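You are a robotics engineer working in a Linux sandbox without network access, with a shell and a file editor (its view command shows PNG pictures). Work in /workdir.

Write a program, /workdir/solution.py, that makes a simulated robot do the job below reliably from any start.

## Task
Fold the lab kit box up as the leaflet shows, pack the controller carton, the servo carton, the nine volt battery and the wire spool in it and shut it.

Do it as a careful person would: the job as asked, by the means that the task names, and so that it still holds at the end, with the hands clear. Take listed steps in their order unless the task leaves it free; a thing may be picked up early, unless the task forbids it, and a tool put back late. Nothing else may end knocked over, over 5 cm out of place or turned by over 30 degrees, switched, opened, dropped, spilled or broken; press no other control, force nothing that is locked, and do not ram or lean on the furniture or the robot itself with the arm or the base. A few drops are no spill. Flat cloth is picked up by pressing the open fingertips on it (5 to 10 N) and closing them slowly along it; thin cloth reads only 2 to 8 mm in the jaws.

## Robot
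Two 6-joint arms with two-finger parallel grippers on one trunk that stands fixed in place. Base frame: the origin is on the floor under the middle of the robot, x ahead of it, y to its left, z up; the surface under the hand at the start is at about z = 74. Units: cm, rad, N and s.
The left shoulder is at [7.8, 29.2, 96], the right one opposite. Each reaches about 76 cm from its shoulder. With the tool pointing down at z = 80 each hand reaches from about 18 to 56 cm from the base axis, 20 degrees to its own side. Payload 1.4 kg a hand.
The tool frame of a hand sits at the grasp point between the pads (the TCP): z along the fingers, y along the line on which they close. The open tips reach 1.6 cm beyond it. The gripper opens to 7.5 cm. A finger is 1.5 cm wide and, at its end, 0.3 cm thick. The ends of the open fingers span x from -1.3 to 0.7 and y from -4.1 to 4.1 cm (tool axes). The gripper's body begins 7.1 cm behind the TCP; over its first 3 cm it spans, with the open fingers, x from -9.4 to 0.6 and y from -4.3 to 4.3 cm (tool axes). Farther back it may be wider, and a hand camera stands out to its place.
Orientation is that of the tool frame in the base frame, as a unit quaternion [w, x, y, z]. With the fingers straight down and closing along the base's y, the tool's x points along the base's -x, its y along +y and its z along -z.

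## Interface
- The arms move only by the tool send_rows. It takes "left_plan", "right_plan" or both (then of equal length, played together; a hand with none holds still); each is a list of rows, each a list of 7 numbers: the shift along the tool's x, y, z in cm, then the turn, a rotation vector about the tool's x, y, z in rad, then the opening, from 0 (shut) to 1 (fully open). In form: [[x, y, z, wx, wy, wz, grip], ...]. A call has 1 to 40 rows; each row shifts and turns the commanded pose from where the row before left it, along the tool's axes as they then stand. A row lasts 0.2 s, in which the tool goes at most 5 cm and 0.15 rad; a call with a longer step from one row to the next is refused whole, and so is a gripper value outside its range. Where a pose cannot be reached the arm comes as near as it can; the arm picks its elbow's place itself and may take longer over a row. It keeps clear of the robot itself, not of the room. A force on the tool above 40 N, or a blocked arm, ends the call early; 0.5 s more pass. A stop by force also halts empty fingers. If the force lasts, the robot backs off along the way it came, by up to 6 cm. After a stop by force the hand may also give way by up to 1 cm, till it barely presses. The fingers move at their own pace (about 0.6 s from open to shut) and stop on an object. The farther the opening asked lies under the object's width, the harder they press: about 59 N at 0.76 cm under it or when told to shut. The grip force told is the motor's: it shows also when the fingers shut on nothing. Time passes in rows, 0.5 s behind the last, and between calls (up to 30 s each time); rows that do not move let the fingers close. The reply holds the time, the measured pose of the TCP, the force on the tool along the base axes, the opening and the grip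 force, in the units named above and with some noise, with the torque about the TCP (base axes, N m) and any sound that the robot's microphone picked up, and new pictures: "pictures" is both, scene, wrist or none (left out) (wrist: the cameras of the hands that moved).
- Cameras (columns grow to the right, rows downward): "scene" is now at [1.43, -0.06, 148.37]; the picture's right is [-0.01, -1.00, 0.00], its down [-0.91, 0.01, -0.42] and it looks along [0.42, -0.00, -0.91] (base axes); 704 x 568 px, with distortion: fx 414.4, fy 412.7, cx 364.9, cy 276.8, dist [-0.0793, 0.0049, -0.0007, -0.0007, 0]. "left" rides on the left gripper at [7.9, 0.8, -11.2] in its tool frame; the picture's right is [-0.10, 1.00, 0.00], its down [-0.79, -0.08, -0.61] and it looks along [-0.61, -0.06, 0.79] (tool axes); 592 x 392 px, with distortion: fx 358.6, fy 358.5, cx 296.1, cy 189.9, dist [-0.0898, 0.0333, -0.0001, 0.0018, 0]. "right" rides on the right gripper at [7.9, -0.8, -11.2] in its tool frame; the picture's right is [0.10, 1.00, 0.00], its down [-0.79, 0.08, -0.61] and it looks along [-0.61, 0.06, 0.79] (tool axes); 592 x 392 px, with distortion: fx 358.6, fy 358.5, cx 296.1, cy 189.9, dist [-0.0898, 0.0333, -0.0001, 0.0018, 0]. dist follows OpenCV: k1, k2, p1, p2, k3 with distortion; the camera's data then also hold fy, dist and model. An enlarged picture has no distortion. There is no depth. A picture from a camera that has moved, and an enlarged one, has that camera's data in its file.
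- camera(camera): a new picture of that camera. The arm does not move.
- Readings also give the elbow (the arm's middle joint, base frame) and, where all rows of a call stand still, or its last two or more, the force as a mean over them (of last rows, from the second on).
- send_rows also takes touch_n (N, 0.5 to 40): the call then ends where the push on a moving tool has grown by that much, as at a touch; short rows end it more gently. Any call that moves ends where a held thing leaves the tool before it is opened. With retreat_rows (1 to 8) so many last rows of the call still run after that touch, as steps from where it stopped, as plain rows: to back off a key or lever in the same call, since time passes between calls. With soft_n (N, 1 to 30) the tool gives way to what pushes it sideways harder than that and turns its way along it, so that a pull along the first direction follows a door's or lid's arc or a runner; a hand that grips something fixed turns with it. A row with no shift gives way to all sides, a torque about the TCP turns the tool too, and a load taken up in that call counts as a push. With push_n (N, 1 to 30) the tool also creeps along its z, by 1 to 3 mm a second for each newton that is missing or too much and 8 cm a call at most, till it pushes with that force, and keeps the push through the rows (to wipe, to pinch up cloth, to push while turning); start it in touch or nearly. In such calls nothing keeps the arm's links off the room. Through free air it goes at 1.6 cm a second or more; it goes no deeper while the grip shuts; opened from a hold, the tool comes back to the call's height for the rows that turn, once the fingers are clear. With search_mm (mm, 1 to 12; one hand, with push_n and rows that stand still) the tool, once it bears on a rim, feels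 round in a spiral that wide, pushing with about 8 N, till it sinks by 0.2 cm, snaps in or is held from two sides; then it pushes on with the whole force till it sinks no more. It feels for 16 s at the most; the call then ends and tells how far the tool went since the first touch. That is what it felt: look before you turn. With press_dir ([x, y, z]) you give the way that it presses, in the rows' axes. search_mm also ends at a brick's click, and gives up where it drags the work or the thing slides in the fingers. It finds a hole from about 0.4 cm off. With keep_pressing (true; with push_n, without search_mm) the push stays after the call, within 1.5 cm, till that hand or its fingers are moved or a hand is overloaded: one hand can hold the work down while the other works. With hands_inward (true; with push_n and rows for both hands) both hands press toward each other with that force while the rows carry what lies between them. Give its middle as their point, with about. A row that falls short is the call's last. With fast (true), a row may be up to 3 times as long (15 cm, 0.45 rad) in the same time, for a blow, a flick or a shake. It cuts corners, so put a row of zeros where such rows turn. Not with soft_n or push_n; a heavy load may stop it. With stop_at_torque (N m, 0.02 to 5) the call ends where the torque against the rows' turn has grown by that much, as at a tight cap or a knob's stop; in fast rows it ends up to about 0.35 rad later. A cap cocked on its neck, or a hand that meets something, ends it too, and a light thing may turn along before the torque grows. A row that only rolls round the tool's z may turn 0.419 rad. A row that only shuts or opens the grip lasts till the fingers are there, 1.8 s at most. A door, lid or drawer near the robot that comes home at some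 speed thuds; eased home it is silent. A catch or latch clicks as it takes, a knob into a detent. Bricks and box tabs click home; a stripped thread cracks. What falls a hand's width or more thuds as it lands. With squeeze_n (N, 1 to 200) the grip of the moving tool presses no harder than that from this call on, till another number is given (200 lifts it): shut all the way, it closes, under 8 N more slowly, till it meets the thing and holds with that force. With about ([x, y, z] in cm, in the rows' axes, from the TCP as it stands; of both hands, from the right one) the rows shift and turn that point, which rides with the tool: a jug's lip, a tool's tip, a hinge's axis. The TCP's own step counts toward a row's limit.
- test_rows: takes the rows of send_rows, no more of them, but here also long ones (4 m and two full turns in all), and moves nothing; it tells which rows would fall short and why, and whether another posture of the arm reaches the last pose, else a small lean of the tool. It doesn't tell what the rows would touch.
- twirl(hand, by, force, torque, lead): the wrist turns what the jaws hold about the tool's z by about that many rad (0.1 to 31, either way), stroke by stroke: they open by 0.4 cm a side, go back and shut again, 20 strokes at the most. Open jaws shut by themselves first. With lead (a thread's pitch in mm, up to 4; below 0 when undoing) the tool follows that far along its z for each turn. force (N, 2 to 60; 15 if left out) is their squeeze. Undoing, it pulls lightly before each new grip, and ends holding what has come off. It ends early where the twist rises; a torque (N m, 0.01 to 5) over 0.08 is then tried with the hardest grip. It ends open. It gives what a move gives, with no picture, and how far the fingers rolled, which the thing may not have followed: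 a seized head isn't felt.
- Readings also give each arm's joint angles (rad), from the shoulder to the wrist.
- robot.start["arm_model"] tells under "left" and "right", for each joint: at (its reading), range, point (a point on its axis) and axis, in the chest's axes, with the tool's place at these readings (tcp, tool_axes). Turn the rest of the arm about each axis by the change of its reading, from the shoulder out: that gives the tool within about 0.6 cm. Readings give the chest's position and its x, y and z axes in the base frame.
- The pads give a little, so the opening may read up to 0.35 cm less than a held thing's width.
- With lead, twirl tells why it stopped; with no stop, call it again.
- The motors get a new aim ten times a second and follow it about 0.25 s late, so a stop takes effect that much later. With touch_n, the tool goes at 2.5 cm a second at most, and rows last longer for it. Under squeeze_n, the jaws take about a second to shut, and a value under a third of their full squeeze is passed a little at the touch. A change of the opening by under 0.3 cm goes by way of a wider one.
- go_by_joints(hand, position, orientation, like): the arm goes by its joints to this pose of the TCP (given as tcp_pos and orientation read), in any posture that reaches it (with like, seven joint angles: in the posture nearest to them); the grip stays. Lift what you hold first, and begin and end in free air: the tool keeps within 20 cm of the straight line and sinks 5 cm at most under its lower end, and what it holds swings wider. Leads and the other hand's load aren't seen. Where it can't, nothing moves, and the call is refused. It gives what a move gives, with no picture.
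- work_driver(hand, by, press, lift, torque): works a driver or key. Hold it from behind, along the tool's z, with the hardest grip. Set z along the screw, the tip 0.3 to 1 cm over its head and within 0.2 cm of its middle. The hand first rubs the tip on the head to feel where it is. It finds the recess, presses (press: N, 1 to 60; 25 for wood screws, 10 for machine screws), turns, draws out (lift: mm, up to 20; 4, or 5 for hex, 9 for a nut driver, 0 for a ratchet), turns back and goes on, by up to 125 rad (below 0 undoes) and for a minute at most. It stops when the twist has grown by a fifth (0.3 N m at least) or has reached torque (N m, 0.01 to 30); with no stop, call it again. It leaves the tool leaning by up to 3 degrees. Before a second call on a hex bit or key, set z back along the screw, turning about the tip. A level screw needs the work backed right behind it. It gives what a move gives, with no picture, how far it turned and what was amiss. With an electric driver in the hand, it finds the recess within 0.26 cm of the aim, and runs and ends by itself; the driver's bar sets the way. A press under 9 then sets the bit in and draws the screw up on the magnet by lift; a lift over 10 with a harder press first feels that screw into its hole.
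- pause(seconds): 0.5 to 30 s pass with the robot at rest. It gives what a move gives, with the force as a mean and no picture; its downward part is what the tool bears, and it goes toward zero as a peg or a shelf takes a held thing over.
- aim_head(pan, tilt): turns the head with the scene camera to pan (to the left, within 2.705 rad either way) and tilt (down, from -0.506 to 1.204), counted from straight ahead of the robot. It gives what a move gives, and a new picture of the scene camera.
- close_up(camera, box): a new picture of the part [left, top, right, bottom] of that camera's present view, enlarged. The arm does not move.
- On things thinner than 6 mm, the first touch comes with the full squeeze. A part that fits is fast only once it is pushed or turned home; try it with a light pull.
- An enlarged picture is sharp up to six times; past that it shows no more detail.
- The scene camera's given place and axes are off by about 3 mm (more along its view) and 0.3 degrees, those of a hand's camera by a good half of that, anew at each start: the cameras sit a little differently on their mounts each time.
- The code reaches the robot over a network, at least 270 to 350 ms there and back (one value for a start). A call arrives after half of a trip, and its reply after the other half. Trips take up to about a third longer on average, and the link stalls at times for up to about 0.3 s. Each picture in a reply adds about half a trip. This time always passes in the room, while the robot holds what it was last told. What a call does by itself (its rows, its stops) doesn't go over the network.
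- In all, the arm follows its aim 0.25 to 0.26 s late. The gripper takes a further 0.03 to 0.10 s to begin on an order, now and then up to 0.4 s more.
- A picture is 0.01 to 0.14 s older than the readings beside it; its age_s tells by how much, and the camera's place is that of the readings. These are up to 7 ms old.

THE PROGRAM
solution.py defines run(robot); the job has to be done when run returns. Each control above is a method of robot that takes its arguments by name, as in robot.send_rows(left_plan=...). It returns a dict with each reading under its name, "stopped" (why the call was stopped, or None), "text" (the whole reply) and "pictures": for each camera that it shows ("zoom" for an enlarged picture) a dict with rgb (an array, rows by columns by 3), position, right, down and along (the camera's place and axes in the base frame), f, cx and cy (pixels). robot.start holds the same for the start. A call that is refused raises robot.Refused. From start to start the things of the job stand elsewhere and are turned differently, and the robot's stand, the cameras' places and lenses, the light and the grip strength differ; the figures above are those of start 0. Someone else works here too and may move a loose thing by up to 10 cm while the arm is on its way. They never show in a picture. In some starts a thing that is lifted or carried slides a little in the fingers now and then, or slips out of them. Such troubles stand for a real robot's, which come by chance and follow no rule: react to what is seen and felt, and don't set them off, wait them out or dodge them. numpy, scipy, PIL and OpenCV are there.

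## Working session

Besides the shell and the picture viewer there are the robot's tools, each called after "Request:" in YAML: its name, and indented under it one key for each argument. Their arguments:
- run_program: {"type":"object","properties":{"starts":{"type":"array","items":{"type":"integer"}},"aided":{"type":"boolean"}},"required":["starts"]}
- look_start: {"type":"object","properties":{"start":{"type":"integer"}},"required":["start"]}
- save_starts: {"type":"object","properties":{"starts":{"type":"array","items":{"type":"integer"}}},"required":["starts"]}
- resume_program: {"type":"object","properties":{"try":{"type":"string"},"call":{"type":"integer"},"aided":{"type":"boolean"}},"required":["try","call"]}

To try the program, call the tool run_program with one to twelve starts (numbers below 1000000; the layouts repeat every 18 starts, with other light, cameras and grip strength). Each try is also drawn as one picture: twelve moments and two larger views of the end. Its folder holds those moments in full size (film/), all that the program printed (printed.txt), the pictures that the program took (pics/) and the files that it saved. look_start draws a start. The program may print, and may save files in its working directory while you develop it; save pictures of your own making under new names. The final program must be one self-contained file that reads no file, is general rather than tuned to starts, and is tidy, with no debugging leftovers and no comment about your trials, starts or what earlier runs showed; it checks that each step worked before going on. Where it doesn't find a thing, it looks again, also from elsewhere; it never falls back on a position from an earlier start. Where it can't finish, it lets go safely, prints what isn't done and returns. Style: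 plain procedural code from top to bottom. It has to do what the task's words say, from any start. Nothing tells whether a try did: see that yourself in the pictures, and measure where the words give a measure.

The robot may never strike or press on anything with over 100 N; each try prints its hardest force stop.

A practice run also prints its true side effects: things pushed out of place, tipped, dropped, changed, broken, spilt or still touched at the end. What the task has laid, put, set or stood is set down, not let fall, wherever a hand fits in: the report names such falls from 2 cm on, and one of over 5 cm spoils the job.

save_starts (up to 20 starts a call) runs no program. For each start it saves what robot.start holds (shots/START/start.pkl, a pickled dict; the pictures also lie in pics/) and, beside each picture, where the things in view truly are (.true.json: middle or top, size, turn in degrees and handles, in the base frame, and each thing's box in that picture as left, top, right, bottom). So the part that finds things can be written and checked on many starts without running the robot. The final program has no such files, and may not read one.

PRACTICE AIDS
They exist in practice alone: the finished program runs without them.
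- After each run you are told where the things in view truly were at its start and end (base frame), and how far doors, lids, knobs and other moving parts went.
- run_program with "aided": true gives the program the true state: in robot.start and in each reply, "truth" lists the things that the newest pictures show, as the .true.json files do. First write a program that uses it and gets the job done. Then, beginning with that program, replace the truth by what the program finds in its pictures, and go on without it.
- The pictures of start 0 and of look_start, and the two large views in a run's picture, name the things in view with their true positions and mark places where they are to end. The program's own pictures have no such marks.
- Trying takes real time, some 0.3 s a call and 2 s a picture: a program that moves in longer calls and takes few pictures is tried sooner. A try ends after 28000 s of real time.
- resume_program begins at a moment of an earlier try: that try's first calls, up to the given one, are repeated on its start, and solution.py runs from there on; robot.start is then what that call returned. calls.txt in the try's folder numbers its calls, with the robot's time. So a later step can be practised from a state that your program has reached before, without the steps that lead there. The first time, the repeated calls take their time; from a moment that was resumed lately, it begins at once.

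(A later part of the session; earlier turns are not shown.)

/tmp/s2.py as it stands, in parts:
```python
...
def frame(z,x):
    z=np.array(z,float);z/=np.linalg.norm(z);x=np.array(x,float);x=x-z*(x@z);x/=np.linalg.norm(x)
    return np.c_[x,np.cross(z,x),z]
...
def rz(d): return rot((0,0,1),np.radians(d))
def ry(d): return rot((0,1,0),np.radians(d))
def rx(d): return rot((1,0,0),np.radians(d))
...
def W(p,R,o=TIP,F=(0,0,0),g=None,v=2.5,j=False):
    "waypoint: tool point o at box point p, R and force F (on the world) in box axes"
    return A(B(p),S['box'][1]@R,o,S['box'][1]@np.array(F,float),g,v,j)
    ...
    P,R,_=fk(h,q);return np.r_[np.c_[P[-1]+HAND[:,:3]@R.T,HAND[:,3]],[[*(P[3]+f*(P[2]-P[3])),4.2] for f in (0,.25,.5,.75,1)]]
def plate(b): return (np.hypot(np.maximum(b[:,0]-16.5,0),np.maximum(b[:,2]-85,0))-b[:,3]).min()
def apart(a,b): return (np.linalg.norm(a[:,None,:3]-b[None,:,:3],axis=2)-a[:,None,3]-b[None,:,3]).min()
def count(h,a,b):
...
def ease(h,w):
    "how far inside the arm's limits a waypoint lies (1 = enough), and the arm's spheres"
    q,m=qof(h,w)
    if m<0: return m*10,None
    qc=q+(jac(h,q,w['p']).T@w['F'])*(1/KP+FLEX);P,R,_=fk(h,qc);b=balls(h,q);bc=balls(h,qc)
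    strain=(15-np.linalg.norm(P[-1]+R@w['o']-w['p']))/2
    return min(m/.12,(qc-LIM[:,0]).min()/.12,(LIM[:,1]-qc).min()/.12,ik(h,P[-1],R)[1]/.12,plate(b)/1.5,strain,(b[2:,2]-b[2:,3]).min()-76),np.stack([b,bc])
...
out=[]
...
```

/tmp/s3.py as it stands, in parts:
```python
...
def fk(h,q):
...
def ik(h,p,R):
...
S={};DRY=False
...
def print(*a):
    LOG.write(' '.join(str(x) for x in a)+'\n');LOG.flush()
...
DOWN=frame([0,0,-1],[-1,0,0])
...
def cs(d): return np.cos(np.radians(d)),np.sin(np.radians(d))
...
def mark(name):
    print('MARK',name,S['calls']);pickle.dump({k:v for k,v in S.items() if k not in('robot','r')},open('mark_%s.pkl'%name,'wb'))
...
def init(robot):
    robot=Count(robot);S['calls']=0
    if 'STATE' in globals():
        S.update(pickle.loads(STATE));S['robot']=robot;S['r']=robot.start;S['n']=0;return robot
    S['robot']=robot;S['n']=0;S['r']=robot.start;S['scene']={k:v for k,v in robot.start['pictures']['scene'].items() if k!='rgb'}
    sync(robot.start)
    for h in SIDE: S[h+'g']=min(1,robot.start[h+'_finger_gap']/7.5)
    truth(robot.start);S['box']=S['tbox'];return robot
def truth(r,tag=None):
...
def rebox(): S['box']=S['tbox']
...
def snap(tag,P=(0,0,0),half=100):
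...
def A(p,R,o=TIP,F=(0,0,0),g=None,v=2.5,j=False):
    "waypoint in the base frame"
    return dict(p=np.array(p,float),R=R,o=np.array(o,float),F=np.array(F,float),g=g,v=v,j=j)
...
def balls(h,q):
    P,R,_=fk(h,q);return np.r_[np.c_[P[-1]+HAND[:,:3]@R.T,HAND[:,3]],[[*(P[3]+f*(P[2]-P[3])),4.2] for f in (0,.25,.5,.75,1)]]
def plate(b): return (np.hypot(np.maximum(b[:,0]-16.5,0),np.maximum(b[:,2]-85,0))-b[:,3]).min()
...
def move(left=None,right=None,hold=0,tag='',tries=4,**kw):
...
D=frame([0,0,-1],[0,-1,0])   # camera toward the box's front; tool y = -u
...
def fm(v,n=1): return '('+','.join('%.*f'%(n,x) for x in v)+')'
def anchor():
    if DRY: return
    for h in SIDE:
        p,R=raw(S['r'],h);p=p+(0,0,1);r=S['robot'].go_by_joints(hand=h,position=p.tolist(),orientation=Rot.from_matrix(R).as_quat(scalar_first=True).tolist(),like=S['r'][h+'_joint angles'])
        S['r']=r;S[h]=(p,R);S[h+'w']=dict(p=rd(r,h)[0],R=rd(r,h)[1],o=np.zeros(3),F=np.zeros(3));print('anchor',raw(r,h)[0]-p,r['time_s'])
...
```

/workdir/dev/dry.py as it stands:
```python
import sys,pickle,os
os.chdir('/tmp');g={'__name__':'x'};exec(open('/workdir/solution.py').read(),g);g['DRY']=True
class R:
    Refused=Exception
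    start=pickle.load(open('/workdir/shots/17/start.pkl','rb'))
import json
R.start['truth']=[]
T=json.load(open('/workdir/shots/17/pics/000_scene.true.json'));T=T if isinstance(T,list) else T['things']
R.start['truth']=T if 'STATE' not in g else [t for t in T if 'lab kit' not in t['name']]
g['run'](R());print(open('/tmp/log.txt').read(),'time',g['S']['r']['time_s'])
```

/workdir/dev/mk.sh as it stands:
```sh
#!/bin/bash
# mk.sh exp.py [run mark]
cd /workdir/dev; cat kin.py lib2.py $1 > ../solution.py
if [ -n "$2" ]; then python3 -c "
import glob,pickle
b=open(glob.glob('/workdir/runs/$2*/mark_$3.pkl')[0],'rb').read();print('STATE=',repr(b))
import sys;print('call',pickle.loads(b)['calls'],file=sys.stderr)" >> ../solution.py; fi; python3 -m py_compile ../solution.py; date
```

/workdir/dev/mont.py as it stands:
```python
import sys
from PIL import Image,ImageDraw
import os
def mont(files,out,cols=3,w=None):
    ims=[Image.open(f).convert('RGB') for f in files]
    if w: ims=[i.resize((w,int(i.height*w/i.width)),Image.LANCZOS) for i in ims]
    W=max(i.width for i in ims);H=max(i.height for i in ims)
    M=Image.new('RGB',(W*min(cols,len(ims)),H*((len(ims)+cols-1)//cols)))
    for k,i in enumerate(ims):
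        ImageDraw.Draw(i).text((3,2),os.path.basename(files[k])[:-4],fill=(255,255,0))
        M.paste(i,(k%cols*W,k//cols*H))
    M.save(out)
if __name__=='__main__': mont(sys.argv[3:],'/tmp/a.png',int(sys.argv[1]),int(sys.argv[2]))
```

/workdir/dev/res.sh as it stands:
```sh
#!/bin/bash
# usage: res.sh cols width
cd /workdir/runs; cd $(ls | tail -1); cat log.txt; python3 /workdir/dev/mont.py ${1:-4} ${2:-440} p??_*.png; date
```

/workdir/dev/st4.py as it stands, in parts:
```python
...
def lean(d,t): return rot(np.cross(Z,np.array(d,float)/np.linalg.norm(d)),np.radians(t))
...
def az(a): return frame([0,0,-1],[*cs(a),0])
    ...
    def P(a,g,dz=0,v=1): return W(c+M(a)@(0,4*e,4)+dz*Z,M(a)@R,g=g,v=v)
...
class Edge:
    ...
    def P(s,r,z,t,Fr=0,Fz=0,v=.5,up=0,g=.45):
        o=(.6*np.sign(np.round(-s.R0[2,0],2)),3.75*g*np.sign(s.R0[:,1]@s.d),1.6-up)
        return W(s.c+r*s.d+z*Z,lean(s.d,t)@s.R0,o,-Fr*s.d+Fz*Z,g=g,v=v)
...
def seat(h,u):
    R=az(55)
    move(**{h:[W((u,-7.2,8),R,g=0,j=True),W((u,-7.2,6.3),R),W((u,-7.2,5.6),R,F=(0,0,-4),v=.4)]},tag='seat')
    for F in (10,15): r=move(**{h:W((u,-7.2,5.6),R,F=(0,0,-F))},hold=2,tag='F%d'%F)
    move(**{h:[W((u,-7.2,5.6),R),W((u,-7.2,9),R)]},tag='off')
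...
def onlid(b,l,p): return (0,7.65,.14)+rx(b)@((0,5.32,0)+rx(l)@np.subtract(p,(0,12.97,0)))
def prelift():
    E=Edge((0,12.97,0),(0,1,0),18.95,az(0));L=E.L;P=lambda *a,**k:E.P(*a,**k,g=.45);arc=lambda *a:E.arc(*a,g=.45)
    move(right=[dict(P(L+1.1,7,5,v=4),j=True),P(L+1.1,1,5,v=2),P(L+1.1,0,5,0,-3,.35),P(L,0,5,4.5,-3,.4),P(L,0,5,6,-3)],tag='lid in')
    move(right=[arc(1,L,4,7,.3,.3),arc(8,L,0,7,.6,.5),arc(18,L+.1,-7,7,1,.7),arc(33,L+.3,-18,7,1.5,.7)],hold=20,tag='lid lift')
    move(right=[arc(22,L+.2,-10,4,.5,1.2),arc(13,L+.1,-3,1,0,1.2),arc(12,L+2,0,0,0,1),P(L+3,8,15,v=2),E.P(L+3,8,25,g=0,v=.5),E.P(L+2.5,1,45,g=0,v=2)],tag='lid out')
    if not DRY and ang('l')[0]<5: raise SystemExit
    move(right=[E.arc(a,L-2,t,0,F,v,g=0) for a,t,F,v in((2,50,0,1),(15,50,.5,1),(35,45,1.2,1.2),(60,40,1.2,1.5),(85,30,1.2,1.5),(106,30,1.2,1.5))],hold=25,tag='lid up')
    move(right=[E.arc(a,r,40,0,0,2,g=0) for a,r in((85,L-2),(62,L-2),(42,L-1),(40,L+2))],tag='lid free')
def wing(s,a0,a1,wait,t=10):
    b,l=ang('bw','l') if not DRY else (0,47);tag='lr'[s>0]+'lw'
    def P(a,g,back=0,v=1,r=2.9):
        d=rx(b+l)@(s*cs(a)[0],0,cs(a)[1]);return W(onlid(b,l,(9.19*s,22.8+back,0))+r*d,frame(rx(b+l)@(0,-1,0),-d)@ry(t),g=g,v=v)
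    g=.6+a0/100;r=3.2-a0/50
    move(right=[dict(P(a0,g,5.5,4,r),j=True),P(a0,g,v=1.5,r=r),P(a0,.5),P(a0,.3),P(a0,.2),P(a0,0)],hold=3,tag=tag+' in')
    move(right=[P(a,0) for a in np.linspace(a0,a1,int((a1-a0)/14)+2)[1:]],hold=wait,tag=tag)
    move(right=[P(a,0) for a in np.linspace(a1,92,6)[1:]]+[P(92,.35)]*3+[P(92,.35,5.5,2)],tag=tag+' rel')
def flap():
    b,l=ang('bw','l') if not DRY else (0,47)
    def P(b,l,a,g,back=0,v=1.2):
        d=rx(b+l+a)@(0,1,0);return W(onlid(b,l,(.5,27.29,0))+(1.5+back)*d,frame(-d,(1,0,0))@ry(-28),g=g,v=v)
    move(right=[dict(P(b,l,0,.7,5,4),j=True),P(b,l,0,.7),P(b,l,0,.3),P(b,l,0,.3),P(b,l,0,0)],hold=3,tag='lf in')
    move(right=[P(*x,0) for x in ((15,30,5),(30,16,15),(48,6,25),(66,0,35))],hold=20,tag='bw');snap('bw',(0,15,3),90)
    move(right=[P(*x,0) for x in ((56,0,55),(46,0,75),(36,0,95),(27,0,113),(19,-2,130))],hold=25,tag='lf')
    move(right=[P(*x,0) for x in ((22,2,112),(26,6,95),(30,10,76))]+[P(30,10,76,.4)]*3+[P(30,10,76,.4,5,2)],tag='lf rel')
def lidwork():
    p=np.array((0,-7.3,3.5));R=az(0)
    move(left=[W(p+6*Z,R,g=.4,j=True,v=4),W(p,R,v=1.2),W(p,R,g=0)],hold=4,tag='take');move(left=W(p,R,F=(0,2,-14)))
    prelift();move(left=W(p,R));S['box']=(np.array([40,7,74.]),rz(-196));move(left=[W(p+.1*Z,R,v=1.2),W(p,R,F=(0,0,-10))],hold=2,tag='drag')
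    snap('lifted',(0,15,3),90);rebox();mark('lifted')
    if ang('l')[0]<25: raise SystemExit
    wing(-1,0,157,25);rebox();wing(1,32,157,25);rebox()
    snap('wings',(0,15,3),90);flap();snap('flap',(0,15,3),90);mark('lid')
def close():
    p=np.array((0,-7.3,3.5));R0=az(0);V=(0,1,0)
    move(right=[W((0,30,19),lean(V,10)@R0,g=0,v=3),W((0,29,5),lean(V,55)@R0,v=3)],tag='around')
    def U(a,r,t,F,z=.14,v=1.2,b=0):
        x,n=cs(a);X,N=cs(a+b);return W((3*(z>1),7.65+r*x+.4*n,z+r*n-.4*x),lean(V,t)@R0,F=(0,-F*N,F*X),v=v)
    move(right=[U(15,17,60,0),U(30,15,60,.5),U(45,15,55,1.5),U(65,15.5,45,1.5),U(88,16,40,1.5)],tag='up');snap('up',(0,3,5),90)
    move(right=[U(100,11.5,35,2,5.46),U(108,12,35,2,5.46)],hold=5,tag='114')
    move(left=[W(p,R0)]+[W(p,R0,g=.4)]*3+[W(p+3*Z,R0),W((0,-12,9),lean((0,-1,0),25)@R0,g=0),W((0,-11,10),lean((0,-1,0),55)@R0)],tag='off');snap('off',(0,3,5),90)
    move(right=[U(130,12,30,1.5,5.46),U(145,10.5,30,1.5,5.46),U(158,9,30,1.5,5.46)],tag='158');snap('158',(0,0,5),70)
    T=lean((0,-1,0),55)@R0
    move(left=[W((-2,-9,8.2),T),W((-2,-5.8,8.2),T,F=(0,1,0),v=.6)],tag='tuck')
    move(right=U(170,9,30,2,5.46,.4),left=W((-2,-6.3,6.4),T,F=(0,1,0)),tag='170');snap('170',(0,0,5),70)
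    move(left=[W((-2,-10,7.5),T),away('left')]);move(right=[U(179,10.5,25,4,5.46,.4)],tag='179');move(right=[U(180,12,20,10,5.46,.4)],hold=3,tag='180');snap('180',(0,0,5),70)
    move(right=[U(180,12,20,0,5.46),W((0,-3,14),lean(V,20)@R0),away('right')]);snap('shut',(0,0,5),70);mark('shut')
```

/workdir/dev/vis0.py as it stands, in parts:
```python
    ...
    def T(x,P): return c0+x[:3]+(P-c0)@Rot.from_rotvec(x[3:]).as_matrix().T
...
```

View /workdir/runs/050_start17/film.png

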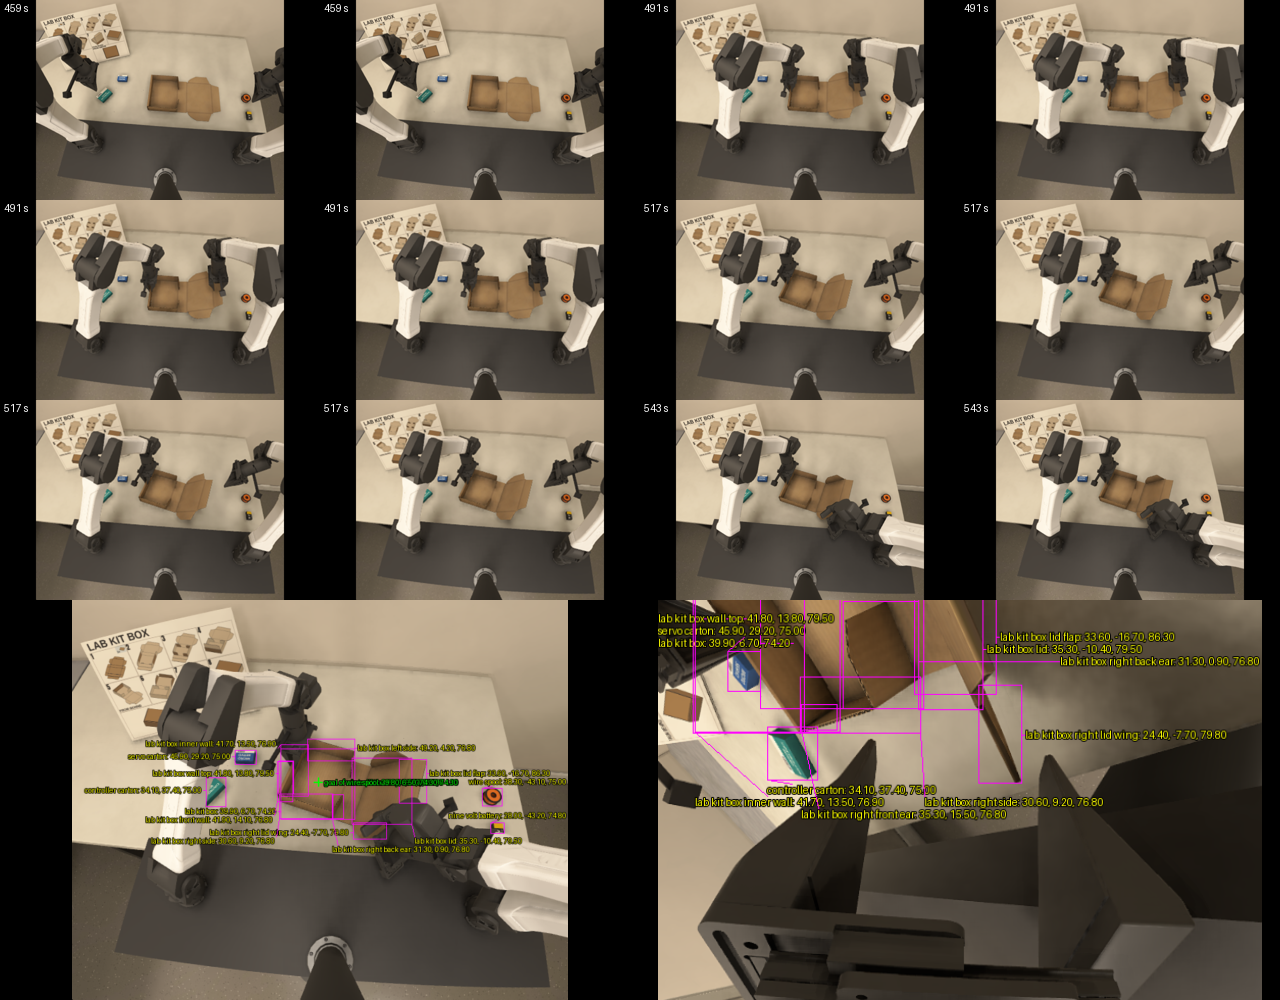

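```bash
cd /workdir/dev && cat st4.py - > e29.py <<'E'
def row(a,b): return [*map(float,a[1].T@(b[0]-a[0])),*map(float,Rot.from_matrix(a[1].T@b[1]).as_rotvec()),1.]
def run(robot):
    robot=init(robot);move(left=A((30,45,100),DOWN,j=True),right=A((36,-20,95),DOWN,j=True));rng=np.random.default_rng(1);out=[];h='right'
    while len(out)<260:
        y=rng.uniform(-42,8);z=rng.uniform(77,96);R=lean((*cs(rng.uniform(0,360)),0),rng.uniform(0,50))@az(180+rng.uniform(-130,130))
        a=(np.array([38,y,z]),R);n=0
        while n<36 and ik(h,a[0]-(n,0,0),R)[1]>.03: n+=1
        if n<14: continue
        b=(a[0]-(n-1,0,0),R);q0=ik(h,*S[h])[0];q1=ik(h,*a)[0];ps=[S[h]]
        for f in (.25,.5,.75,1): P,RR,_=fk(h,q0+f*(q1-q0));ps.append((P[-1],RR))
        ps+=[(a[0]-(i,0,0),R) for i in range(1,n)]
        r=robot.test_rows(right_plan=[row(x,y) for x,y in zip(ps,ps[1:])][:40]);out.append((ps,r['text']))
    pickle.dump(out,open('body.pkl','wb'))
    for o in out[:5]: print(o[1][:500])
E
./mk.sh e29.py
```

```text
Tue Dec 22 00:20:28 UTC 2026
```

Request:
run_program:
  starts: [17]
  aided: true

```text
start 17: the program ran to its end; ended at 99 s after 261 calls; force stops 0; side effects: none; picture: runs/051_start17/film.png
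truly, at the start (base frame, cm): lab kit box middle [42.3, 5.2, 74.1], turned -85.0 degrees; controller carton middle [34.1, 37.4, 75.0], turned 147.0 degrees; lab kit box inside top [42.5, 5.3, 74.3], turned -85.0 degrees; servo carton middle [45.9, 29.2, 75.0], turned 92.0 degrees; nine volt battery middle [34.3, -15.4, 74.8], turned 24.0 degrees; wire spool middle [43.7, -24.8, 75.0], turned -83.0 degrees; lab kit box right front ear middle [33.2, -7.9, 74.1], turned to -0.0 degrees (shut 90.0, open 0.0); lab kit box right side middle [43.4, -7.0, 74.1], turned to 0.0 degrees (shut 90.0, open 0.0); lab kit box front wall middle [32.0, 4.3, 74.1], turned to -0.0 degrees (shut 90.0, open 0.0); lab kit box wall top middle [29.0, 4.0, 74.1], turned to -0.0 degrees (shut 90.0, open 0.0); lab kit box inner wall middle [26.1, 3.8, 74.1], turned to -0.0 degrees (shut 90.0, open 0.0); lab kit box right back ear middle [53.6, -6.1, 74.1], turned to 0.0 degrees (shut 90.0, open 0.0); lab kit box left front ear middle [31.0, 16.6, 74.1], turned to -0.0 degrees (shut 90.0, open 0.0); lab kit box back wall middle [52.6, 6.2, 74.1], turned to -0.0 degrees (shut 90.0, open 0.0); lab kit box left side middle [41.2, 17.5, 74.1], turned to 0.0 degrees (shut 90.0, open 0.0); lab kit box right lid wing middle [63.7, -4.1, 74.1], turned to 0.0 degrees (shut 90.0, open 0.0)
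truly, at the end (base frame, cm): lab kit box middle [42.3, 5.2, 74.1], turned -85.0 degrees; controller carton middle [34.1, 37.4, 75.0], turned 147.0 degrees; lab kit box inside top [42.5, 5.3, 74.3], turned -85.0 degrees; servo carton middle [45.9, 29.2, 75.0], turned 92.0 degrees; nine volt battery middle [34.3, -15.4, 74.8], turned 24.0 degrees; wire spool middle [43.7, -24.8, 75.0], turned -83.0 degrees; lab kit box right front ear middle [33.2, -7.9, 74.1], turned to -0.0 degrees (shut 90.0, open 0.0); lab kit box right side middle [43.4, -7.0, 74.1], turned to 0.0 degrees (shut 90.0, open 0.0); lab kit box right back ear middle [53.6, -6.1, 74.1], turned to 0.0 degrees (shut 90.0, open 0.0); lab kit box front wall middle [32.0, 4.3, 74.1], turned to -0.0 degrees (shut 90.0, open 0.0); lab kit box wall top middle [29.0, 4.0, 74.1], turned to -0.0 degrees (shut 90.0, open 0.0); lab kit box inner wall middle [26.1, 3.8, 74.1], turned to -0.0 degrees (shut 90.0, open 0.0); lab kit box back wall middle [52.6, 6.2, 74.1], turned to -0.0 degrees (shut 90.0, open 0.0); lab kit box left front ear middle [31.0, 16.6, 74.1], turned to -0.0 degrees (shut 90.0, open 0.0); lab kit box right lid wing middle [63.7, -4.1, 74.1], turned to 0.0 degrees (shut 90.0, open 0.0); lab kit box left side middle [41.2, 17.5, 74.1], turned to 0.0 degrees (shut 90.0, open 0.0)
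truly, parts that move: lab kit box right front ear turns from 90 (shut) to 0 (open) degrees: -0 at the start, -0 to -0 on the way, -0 at the end; lab kit box right side turns from 90 (shut) to 0 (open) degrees: 0 at the start, 0 to 0 on the way, 0 at the end; lab kit box front wall turns from 90 (shut) to 0 (open) degrees: -0 at the start, -0 to -0 on the way, -0 at the end; lab kit box wall top turns from 90 (shut) to 0 (open) degrees: -0 at the start, -0 to -0 on the way, -0 at the end; lab kit box inner wall turns from 90 (shut) to 0 (open) degrees: -0 at the start, -0 to -0 on the way, -0 at the end; lab kit box right back ear turns from 90 (shut) to 0 (open) degrees: 0 at the start, 0 to 0 on the way, 0 at the end; lab kit box left front ear turns from 90 (shut) to 0 (open) degrees: -0 at the start, -0 to -0 on the way, -0 at the end; lab kit box back wall turns from 90 (shut) to 0 (open) degrees: -0 at the start, -0 to -0 on the way, -0 at the end
```

```bash
cd /workdir/runs; cat 051*/log.txt | cut -c1-420
```

```text
right hand would fall short: row 20, 21, 22, 23, 24, 25, 26, 27, 28, 29 (row 20: the arm would meet the robot's body; short by 1.0 cm and 0.0 rad; no clear posture reaches the last pose from here)
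right hand would fall short: row 15, 16, 17, 18, 19, 20, 21, 22, 23, 24, 25, 26, 27, 28, 29, 30, 31, 32, 33, 34, 35, 36, 37, 38, 39 (row 15: the arm would meet the robot's body; short by 1.2 cm and 0.0 rad; no clear posture reaches the last pose from here)
right hand would fall short: row 23, 24, 25, 26, 27, 28, 29, 30, 31, 32, 33, 34, 35, 36, 37, 38, 39 (row 23: the arm would meet the robot's body; short by 1.1 cm and 0.0 rad; no clear posture reaches the last pose from here)
right hand would fall short: row 13, 14, 15, 16, 17, 18, 19 (row 13: the arm would meet the robot's body; short by 0.4 cm and 0.0 rad; no clear posture reaches the last pose from here; it does with the tool turned by [-0.471, 0.175, -0.157] rad about the base axes)
right hand would fall short: row 37, 38, 39 (row 37: the arm would meet the robot's body; short by 0.5 cm and 0.0 rad; no clear posture reaches the last pose from here; it does with the tool turned by [0.192, 0.175, 0.052] rad about the base axes)
```

```bash
cd /workdir/dev && cat kin.py lib2.py - > /tmp/s3.py <<'E'
import builtins,re,cv2
out=pickle.load(open('/workdir/runs/051_start17/body.pkl','rb'));D=[];other=0
for ps,t in out:
    m=re.search(r'\(row (\d+): ([^;]*); short by ([\d.]+)',t)
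    if m and 'body' in m.group(2) and int(m.group(1))>5:
        p,R=ps[int(m.group(1))];D.append((balls('right',ik('right',p+(float(m.group(3)),0,0),R)[0]),1))
    elif not m: p,R=ps[min(40,len(ps)-1)];D.append((balls('right',ik('right',p,R)[0]),0))
    else: other+=1
pickle.dump(D,open('/tmp/D.pkl','wb'))
builtins.print(len(D),other,sum(d[1] for d in D))
pl=np.array([plate(b) for b,k in D if k]);builtins.print(np.histogram(pl,np.arange(-4,12))[0])
for b,k in [d for d in D if d[1] and plate(d[0])>2.5][:26]:
    c=np.hypot(b[:,0],b[:,1])-b[:,3];i=c.argmin();s=np.hypot(np.hypot(b[:11,0]-6,b[:11,1]+30),np.maximum(b[:11,2]-96,0))-b[:11,3];j=s.argmin();x=b[:11,0]-b[:11,3]
    builtins.print('plate %.1f axis %.1f %d %s sh %.1f %d xmin %.1f %s'%(plate(b),c[i],i,fm(b[i,:3],0),s[j],j,x.min(),fm(b[x.argmin(),:3],0)))
E
cd /tmp; python3 s3.py
```

```text
260 0 232
[ 0  0  5 10 23 25 43 67 13  6 13 11 11  4  0]
plate 3.1 axis 11.9 5 (13,1,95) sh 23.6 10 xmin 11.9 (13,1,95)
plate 6.5 axis 1.8 5 (1,-3,102) sh 10.1 10 xmin -1.7 (2,-8,110)
plate 3.4 axis 19.5 5 (19,-10,96) sh 11.1 10 xmin 16.4 (18,-16,95)
plate 3.5 axis 18.7 12 (19,-12,110) sh 15.9 10 xmin 18.1 (20,-9,90)
plate 6.0 axis 22.3 15 (-1,-26,120) sh 6.1 10 xmin 8.4 (11,-29,103)
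plate 3.8 axis 15.0 10 (18,0,92) sh 21.0 6 xmin 15.0 (18,0,92)
plate 3.2 axis 21.6 0 (20,-9,84) sh 16.0 10 xmin 19.7 (20,-9,84)
plate 2.6 axis 14.3 13 (17,-8,111) sh 20.5 10 xmin 16.9 (21,1,96)
plate 11.7 axis 26.2 14 (-1,-30,117) sh 5.2 10 xmin 8.3 (11,-27,102)
plate 3.1 axis 8.0 10 (11,-3,95) sh 20.5 8 xmin 7.7 (11,-3,95)
plate 3.8 axis 18.0 10 (18,-11,96) sh 12.8 7 xmin 14.6 (18,-11,96)
plate 3.2 axis 20.6 5 (19,-12,96) sh 13.9 10 xmin 17.4 (19,-12,96)
plate 2.9 axis 30.2 10 (21,-25,94) sh 13.1 10 xmin 18.4 (21,-25,94)
plate 7.9 axis 15.9 15 (2,-20,119) sh 9.8 1 xmin 6.6 (8,-46,102)
plate 7.6 axis 24.9 15 (-2,-29,120) sh 6.1 10 xmin 11.5 (15,-27,96)
plate 2.9 axis 26.8 10 (13,-27,92) sh 5.2 10 xmin 10.5 (13,-27,92)
plate 4.6 axis 26.0 15 (4,-30,122) sh 6.0 10 xmin 10.4 (13,-30,101)
plate 3.7 axis 18.6 11 (18,-13,110) sh 8.6 10 xmin 13.2 (16,-25,97)
plate 8.3 axis 22.4 10 (16,-20,106) sh 9.1 4 xmin 11.5 (16,-33,110)
plate 3.6 axis 18.6 5 (20,-1,90) sh 24.2 10 xmin 18.6 (20,-1,90)
plate 3.2 axis 18.3 10 (4,-21,102) sh 7.6 0 xmin 0.7 (4,-21,102)
plate 3.0 axis 26.1 5 (24,-14,89) sh 16.4 0 xmin 19.5 (20,-20,79)
plate 6.6 axis 19.9 10 (12,-19,103) sh 9.3 4 xmin 9.1 (12,-19,103)
plate 4.7 axis 23.7 15 (-0,-28,121) sh 5.1 10 xmin 10.5 (13,-27,93)
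plate 3.1 axis 24.5 15 (-4,-28,120) sh 10.2 3 xmin 11.0 (14,-43,99)
plate 2.8 axis 14.2 11 (16,-10,102) sh 20.1 10 xmin 13.5 (18,-5,96)
```

```bash
cd /tmp && cat > s4.py <<'E'
import numpy as np,pickle
from scipy.optimize import least_squares
np.set_printoptions(precision=1,suppress=True,linewidth=200)
D=pickle.load(open('/tmp/D.pkl','rb'));Bs=np.array([d[0] for d in D]);K=np.array([d[1] for d in D])
def parts(x):
    b=Bs;r=b[...,3]+x[:16]
    pl=np.hypot(np.maximum(b[...,0]-x[16],0),np.maximum(b[...,2]-x[17],0))-r
    sh=(np.hypot(np.hypot(b[...,0]-7,b[...,1]+30),np.maximum(b[...,2]-x[19],0))-r-x[18])[:,:11]
    po=np.hypot(b[...,0],b[...,1])-r-x[20]
    return np.stack([pl.min(1),sh.min(1),po.min(1)],1),pl.argmin(1)
x0=np.r_[np.ones(16)*2.5,16.5,85.3,4,105,1]
def res(x): m=parts(x)[0].min(1);return np.r_[np.where(K,m,np.minimum(m,0)),.05*(x-x0)]
x=least_squares(res,x0,loss='cauchy',f_scale=.5).x;print(x);p,i=parts(x);m=p.min(1)
print(np.histogram(m[K>0],np.arange(-3,6,.5))[0],np.bincount(p.argmin(1)[K>0]),np.bincount(i[(K>0)&(p.argmin(1)==0)]))
E
python3 s4.py
```

```text
[ 2.8  4.3  4.7  3.2  3.6  4.1  4.   2.4 -0.8 -0.6 -0.2  1.6  2.6  0.6  2.5  2.5 15.1 85.2  3.9 98.1 -2.6]
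[ 8  6 18 15 19 52 66 33  8  0  2  0  0  1  1  0  0] [160  65   7] [21 55 46  7 14  9  3  0  0  0  5]
```

```bash
cd /workdir/dev && python3 - <<'E'
l=open('lib2.py').read()
a=l.index('def plate');b=l.index('def apart')
l=l[:a]+'''PAD=np.array([2.8,4.3,4.5,3.4,3.4,4,4,2.4,0,0,0,1.6,2.6,.6,2.5,2.5])
def plate(b):
    r=b[:,3]+PAD;m=np.hypot(np.maximum(b[:,0]-15.1,0),np.maximum(b[:,2]-85.2,0))-r
    s=np.hypot(np.hypot(b[:,0]-7,abs(b[:,1])-30),np.maximum(b[:,2]-98,0))-r-3.9
    return min(m.min(),s[:11].min())
'''+l[b:]
open('lib2.py','w').write(l)
E
cat kin.py lib2.py st4.py pl.py - > /tmp/s2.py <<'E'
import sys,builtins
def wp(s,a,l,back,tilt):
    d=rx(l)@(s*cs(a)[0],0,cs(a)[1]);R=frame(rx(l)@(0,-1,0),-d)@ry(tilt);return W(onlid(0,l,(9.19*s,22.8+back,0))+2.9*d,R)
def low(ws,h='right'):
    m=9
    for w in ws:
        m=min(m,ease(h,w)[0])
        if m<-1: break
    return m
def fp(b,l,a,back,t):
    d=rx(b+l+a)@(0,1,0);return W(onlid(b,l,(1.5,27.29,0))+(1.5+back)*d,frame(-d,(1,0,0))@ry(-t))
out=[]
for yaw in (-180,-187,-195,-202,-210):
  for x in range(36,51,2):
    for y in range(0,22,3):
        S['box']=(np.array([x,y,74.]),rz(yaw));r=[]
        for s,a0 in((1,32),(-1,0)):
            r.append(max((round(low(wp(s,a,49,k,t) for a,k in((a0,5),(157,0),(a0,0),(60,0),(90,5),(120,0))),1),t) for t in (-10,0,10,25)))
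        r.append(max((round(low(fp(*p,t) for p in((19,-2,130,0),(30,10,76,5),(0,49,0,5),(66,0,35,0))),1),t) for t in (0,15,30)))
        out.append((min(q[0] for q in r[:2]),x,y,yaw,[(float(a),b) for a,b in r]))
for o in sorted(out,key=lambda o:-o[0])[:8]: builtins.print('%.2f'%o[0],o[1:])
for k in range(3):
  for o in sorted(out,key=lambda o:-o[4][k][0]+(np.hypot(o[1]-6,o[2]-30)>47)*9)[:3]: builtins.print(k,o[1:])
E
cd /tmp && time python3 s2.py
```

```text
3.40 (50, 21, -202, [(3.5, -10), (3.4, 0), (-9.0, 30)])
3.10 (50, 15, -202, [(3.5, -10), (3.1, 10), (-4.9, 30)])
3.00 (50, 18, -202, [(3.5, -10), (3.0, 10), (-6.9, 30)])
2.60 (46, 18, -195, [(2.6, -10), (2.6, 10), (-4.2, 30)])
2.60 (50, 12, -202, [(3.5, -10), (2.6, 10), (-3.0, 30)])
2.50 (48, 12, -202, [(2.5, -10), (2.8, 10), (-4.1, 15)])
2.50 (48, 15, -202, [(2.5, -10), (3.3, 10), (-3.9, 30)])
2.50 (48, 18, -202, [(2.5, -10), (3.7, 10), (-5.9, 30)])
0 (50, 21, -195, [(4.8, -10), (2.0, 0), (-8.2, 30)])
0 (50, 18, -195, [(4.7, -10), (1.5, 0), (-6.1, 30)])
0 (50, 21, -187, [(4.4, 10), (-0.9, -10), (-7.3, 30)])
1 (44, 21, -210, [(-0.1, 0), (6.2, 10), (-7.2, 30)])
1 (46, 21, -210, [(0.7, 0), (5.9, 10), (-8.1, 30)])
1 (44, 18, -210, [(-0.1, 0), (5.8, 10), (-5.0, 30)])
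2 (44, 3, -187, [(0.7, 10), (-3.9, 0), (4.1, 30)])
2 (40, 6, -180, [(0.1, 10), (-4.3, 10), (4.0, 30)])
2 (40, 9, -180, [(0.8, 10), (-3.4, 0), (4.0, 30)])
real	0m22.510s
user	0m22.455s
sys	0m0.121s
```

```bash
cd /tmp && python3 - <<'E'
s=open('s2.py').read()
s=s.replace("range(36,51,2)","range(36,46,2)").replace("range(0,22,3)","range(4,13,2)").replace("[:8]","[:3]")
exec(s)
E
```

```text
1.70 (44, 12, -195, [(1.7, -10), (1.8, 10), (-1.5, 30)])
1.40 (44, 10, -195, [(1.7, -10), (1.4, 10), (-0.5, 30)])
1.00 (42, 8, -195, [(1.0, -10), (1.1, 10), (0.5, 30)])
0 (44, 12, -187, [(2.3, 0), (-1.1, 0), (0.6, 30)])
0 (44, 10, -187, [(2.0, 0), (-1.6, 0), (1.5, 30)])
0 (42, 12, -180, [(1.7, 10), (-2.7, 0), (2.7, 30)])
1 (42, 12, -210, [(-1.0, -10), (5.0, 10), (-3.9, 30)])
1 (44, 12, -210, [(-0.1, 0), (5.0, 25), (-2.8, 0)])
1 (44, 10, -210, [(-0.1, 0), (4.7, 25), (-3.3, 30)])
2 (40, 8, -180, [(0.8, 10), (-3.7, 0), (4.1, 30)])
2 (44, 4, -187, [(1.2, 10), (-3.6, 0), (4.1, 30)])
2 (40, 6, -180, [(0.1, 10), (-4.3, 10), (4.0, 30)])
```

```bash
cd /workdir/dev && python3 - <<'E'
s=open('st4.py').read()
a=s.index("    prelift();move(left=W(p,R))");b=s.index('def close')
s=s[:a]+'''    def to(x,y,yaw):
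        move(left=W(p,R));S['box']=(np.array([x,y,74.]),rz(yaw));move(left=[W(p+.1*Z,R,v=1.2),W(p,R,F=(0,0,-10))],hold=2,tag='drag');rebox()
    prelift();to(42,10,-200)
    wing(-1,0,157,25);move(right=W((0,36,24),az(0),j=True,v=4));to(44,10,-190);wing(1,32,157,25,0);move(right=W((3,36,24),az(0),j=True,v=4));to(39,7,-182)
    snap('wings',(0,15,3),90);flap();snap('flap',(0,15,3),90);move(right=W((3,33,24),az(0),j=True,v=4));to(40,5,-190);mark('lid')
'''+s[b:]
open('st4.py','w').write(s)
E
cat st4.py - > e26.py <<'E'
def run(robot):
    robot=init(robot);truth(robot.start);rebox()
    anchor();seat('left',0)
    lidwork();close()
E
./mk.sh e26.py 040 front; python3 dry.py | awk '!s[$1 $2 $3 $4]++' | head -30
```

```text
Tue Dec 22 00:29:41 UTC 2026
CLEAR lid up plate 10.7 (0) apart 11.5 (5) low 1.9
MARK lid 140
NEAR tuck 5.9 (1)
NEAR 170 6.2 (0)
MARK shut 140
 time 175.49999999999997call 140
```

Request:
resume_program:
  try: "040_start17"
  call: 140
  aided: true

```text
start 17: the program ran to its end; ended at 651 s after 57 calls; force stops 0; side effects: none; picture: runs/052_start17/film.png
truly, at the start (base frame, cm): lab kit box middle [42.3, 5.2, 74.1], turned -85.0 degrees; controller carton middle [34.1, 37.4, 75.0], turned 147.0 degrees; lab kit box inside top [42.5, 5.3, 74.3], turned -85.0 degrees; servo carton middle [45.9, 29.2, 75.0], turned 92.0 degrees; nine volt battery middle [34.3, -15.4, 74.8], turned 24.0 degrees; wire spool middle [43.7, -24.8, 75.0], turned -83.0 degrees; lab kit box right front ear middle [33.2, -7.9, 74.1], turned to -0.0 degrees (shut 90.0, open 0.0); lab kit box right side middle [43.4, -7.0, 74.1], turned to 0.0 degrees (shut 90.0, open 0.0); lab kit box front wall middle [32.0, 4.3, 74.1], turned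 to -0.0 degrees (shut 90.0, open 0.0); lab kit box wall top middle [29.0, 4.0, 74.1], turned to -0.0 degrees (shut 90.0, open 0.0); lab kit box inner wall middle [26.1, 3.8, 74.1], turned to -0.0 degrees (shut 90.0, open 0.0); lab kit box right back ear middle [53.6, -6.1, 74.1], turned to 0.0 degrees (shut 90.0, open 0.0); lab kit box left front ear middle [31.0, 16.6, 74.1], turned to -0.0 degrees (shut 90.0, open 0.0); lab kit box back wall middle [52.6, 6.2, 74.1], turned to -0.0 degrees (shut 90.0, open 0.0); lab kit box left side middle [41.2, 17.5, 74.1], turned to 0.0 degrees (shut 90.0, open 0.0); lab kit box right lid wing middle [63.7, -4.1, 74.1], turned to 0.0 degrees (shut 90.0, open 0.0)
truly, at the end (base frame, cm): lab kit box middle [40.0, 4.9, 74.2], turned 171.0 degrees; controller carton middle [34.1, 37.4, 75.0], turned 147.0 degrees; lab kit box inside top [40.0, 4.7, 74.3], turned 171.0 degrees; servo carton middle [45.9, 29.2, 75.0], turned 92.0 degrees; nine volt battery middle [28.0, -43.2, 74.8], turned 0.0 degrees; wire spool middle [38.3, -43.1, 75.0], turned -179.0 degrees; lab kit box lid flap middle [36.6, -16.1, 86.8], turned to 70.6 degrees (shut 90.0, open 0.0); lab kit box right front ear middle [34.6, 13.2, 76.8], turned to 89.6 degrees (shut 90.0, open 0.0); lab kit box lid middle [37.2, -12.6, 79.5], turned to 49.0 degrees (shut 90.0, open 0.0); lab kit box wall top middle [41.2, 12.2, 79.5], turned to 86.6 degrees (shut 90.0, open 0.0); lab kit box right lid wing middle [28.1, -9.8, 81.1], turned to 85.7 degrees (shut 90.0, open 0.0); lab kit box front wall middle [41.2, 12.5, 76.8], turned to 89.5 degrees (shut 90.0, open 0.0); lab kit box inner wall middle [41.1, 11.8, 76.9], turned to 92.6 degrees (shut 90.0, open 0.0);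 lab kit box left lid wing middle [46.5, -12.8, 81.1], turned to 90.1 degrees (shut 90.0, open 0.0); lab kit box right side middle [30.5, 6.4, 76.8], turned to 90.1 degrees (shut 90.0, open 0.0); lab kit box left front ear middle [47.8, 11.1, 76.8], turned to 89.6 degrees (shut 90.0, open 0.0)
truly, parts that move: lab kit box right front ear turns from 90 (shut) to 0 (open) degrees: -0 at the start, -0 to 89.7 on the way, 89.6 at the end; lab kit box right side turns from 90 (shut) to 0 (open) degrees: 0 at the start, 0 to 90.2 on the way, 90.1 at the end; lab kit box front wall turns from 90 (shut) to 0 (open) degrees: -0 at the start, -0 to 90.5 on the way, 89.5 at the end; lab kit box wall top turns from 90 (shut) to 0 (open) degrees: -0 at the start, -0 to 89.4 on the way, 86.6 at the end; lab kit box inner wall turns from 90 (shut) to 0 (open) degrees: -0 at the start, -0 to 102.2 on the way, 92.6 at the end; lab kit box right back ear turns from 90 (shut) to 0 (open) degrees: 0 at the start, 0 to 80.5 on the way, 80.5 at the end; lab kit box left front ear turns from 90 (shut) to 0 (open) degrees: -0 at the start, -0 to 89.6 on the way, 89.6 at the end; lab kit box back wall turns from 90 (shut) to 0 (open) degrees: -0 at the start, -5.1 to -0 on the way, -0.4 at the end
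```

```bash
cd /workdir/dev && ./res.sh 5 360 | tail -n +14
```

```text
drag l (0.2,-7.1,3.4) e(0.2,0.2,-0.1) F(5,1,11) g0.9 | (41.6,9.7,74.2) 160  
llw in r (-12.4,19.4,7.3) e(-0.3,-0.1,-0.1) F(-3,-1,0) g0.2 |  
llw r (-6.4,18.7,8.1) e(0.1,0.1,-0.0) F(-2,-3,1) g0.2 |  llw 153.7 lf -19.9
llw rel r (-9.2,21.0,13.5) e(-0.1,-0.0,0.1) F(-3,-3,-0) g2.6 |  llw 90.2 lf -8.3
drag l (0.1,-7.1,3.4) e(0.1,0.2,-0.1) F(2,1,11) g0.9 | (43.6,9.6,74.2) 169  
rlw in r (11.6,18.5,8.4) e(-0.0,0.1,-0.0) F(-1,1,0) g0.2 |  rlw 30.8
rlw r (6.8,18.9,8.0) e(0.3,0.2,-0.1) F(4,3,2) g0.3 | (43.7,9.7,74.2) 169  rlw 146.2 l 45.6 lf -17.7
rlw rel r (9.1,21.1,13.5) e(0.0,-0.0,0.1) F(-1,-1,-2) g2.6 |  rlw 85.8 lf -0.8 l 46.7
drag l (-0.3,-7.3,3.4) e(-0.3,-0.0,-0.1) F(-5,1,13) g0.9 | (39.1,7.0,74.2) 178  
  [1 wings] t=576  
lf in r (0.5,23.8,11.5) e(-0.0,-0.1,-0.1) F(1,1,1) g0.2 |  
bw r (0.2,14.3,18.8) e(-0.3,-1.0,-0.7) F(2,3,-4) g0.2 | (39.1,6.3,74.7) 178 4 wt 89.4 lf 12.4 iw 91.2 fw 90.5 l 68.7
  [2 bw] t=590  
lf r (0.3,25.1,7.4) e(-0.2,-0.0,0.6) F(1,4,2) g0.2 | (39.1,6.3,74.3) 178 1 wt 87.4 lf 122.2 iw 93.1 l 28.7 bw -5.1
lf rel r (0.4,20.3,18.0) e(-0.1,-0.0,0.1) F(3,5,-2) g3.0 |  lf 69.8 l 46.1
  [3 flap] t=603  
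drag l (-0.0,-7.2,3.4) e(-0.0,0.1,-0.1) F(4,-1,12) g0.9 | (40.0,4.9,74.2) 171  bw -0.7
MARK lid 180
around r (-0.1,28.9,4.9) e(-0.1,-0.1,-0.1) F(2,-2,2) g0.0 |  
up r (-0.1,8.0,16.6) e(-0.1,-0.6,0.5) F(5,4,-1) g0.0 |  l 49.1
  [4 up] t=619  
114 r (3.0,3.7,17.2) e(-0.0,-0.6,0.2) F(3,4,-1) g0.0 |  
off l (0.1,-11.0,10.0) e(0.1,-0.0,-0.0) F(4,2,1) g0.0 |  
  [5 off] t=627  
158 r (3.0,-0.4,8.8) e(-0.0,0.1,-0.4) F(0,0,1) g0.0 |  
  [6 158] t=631  
tuck l (-2.0,-5.6,8.1) e(0.0,0.2,-0.1) F(-4,-1,0) g0.0 |  
170 l (-2.1,-6.1,6.4) e(-0.1,0.2,-0.0) F(-1,-1,1) g0.0 r (3.2,-0.6,6.6) e(0.2,0.6,-0.9) F(1,2,2) g0.0 |  
  [7 170] t=636  
179 r (3.4,-1.3,4.2) e(0.4,1.5,-1.8) F(4,5,-1) g0.0 |  
180 r (4.1,-0.7,1.5) e(1.1,3.6,-4.4) F(3,3,0) g0.0 |  
  [8 180] t=644  
  [9 shut] t=650  
MARK shut 197
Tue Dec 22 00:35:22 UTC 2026
```

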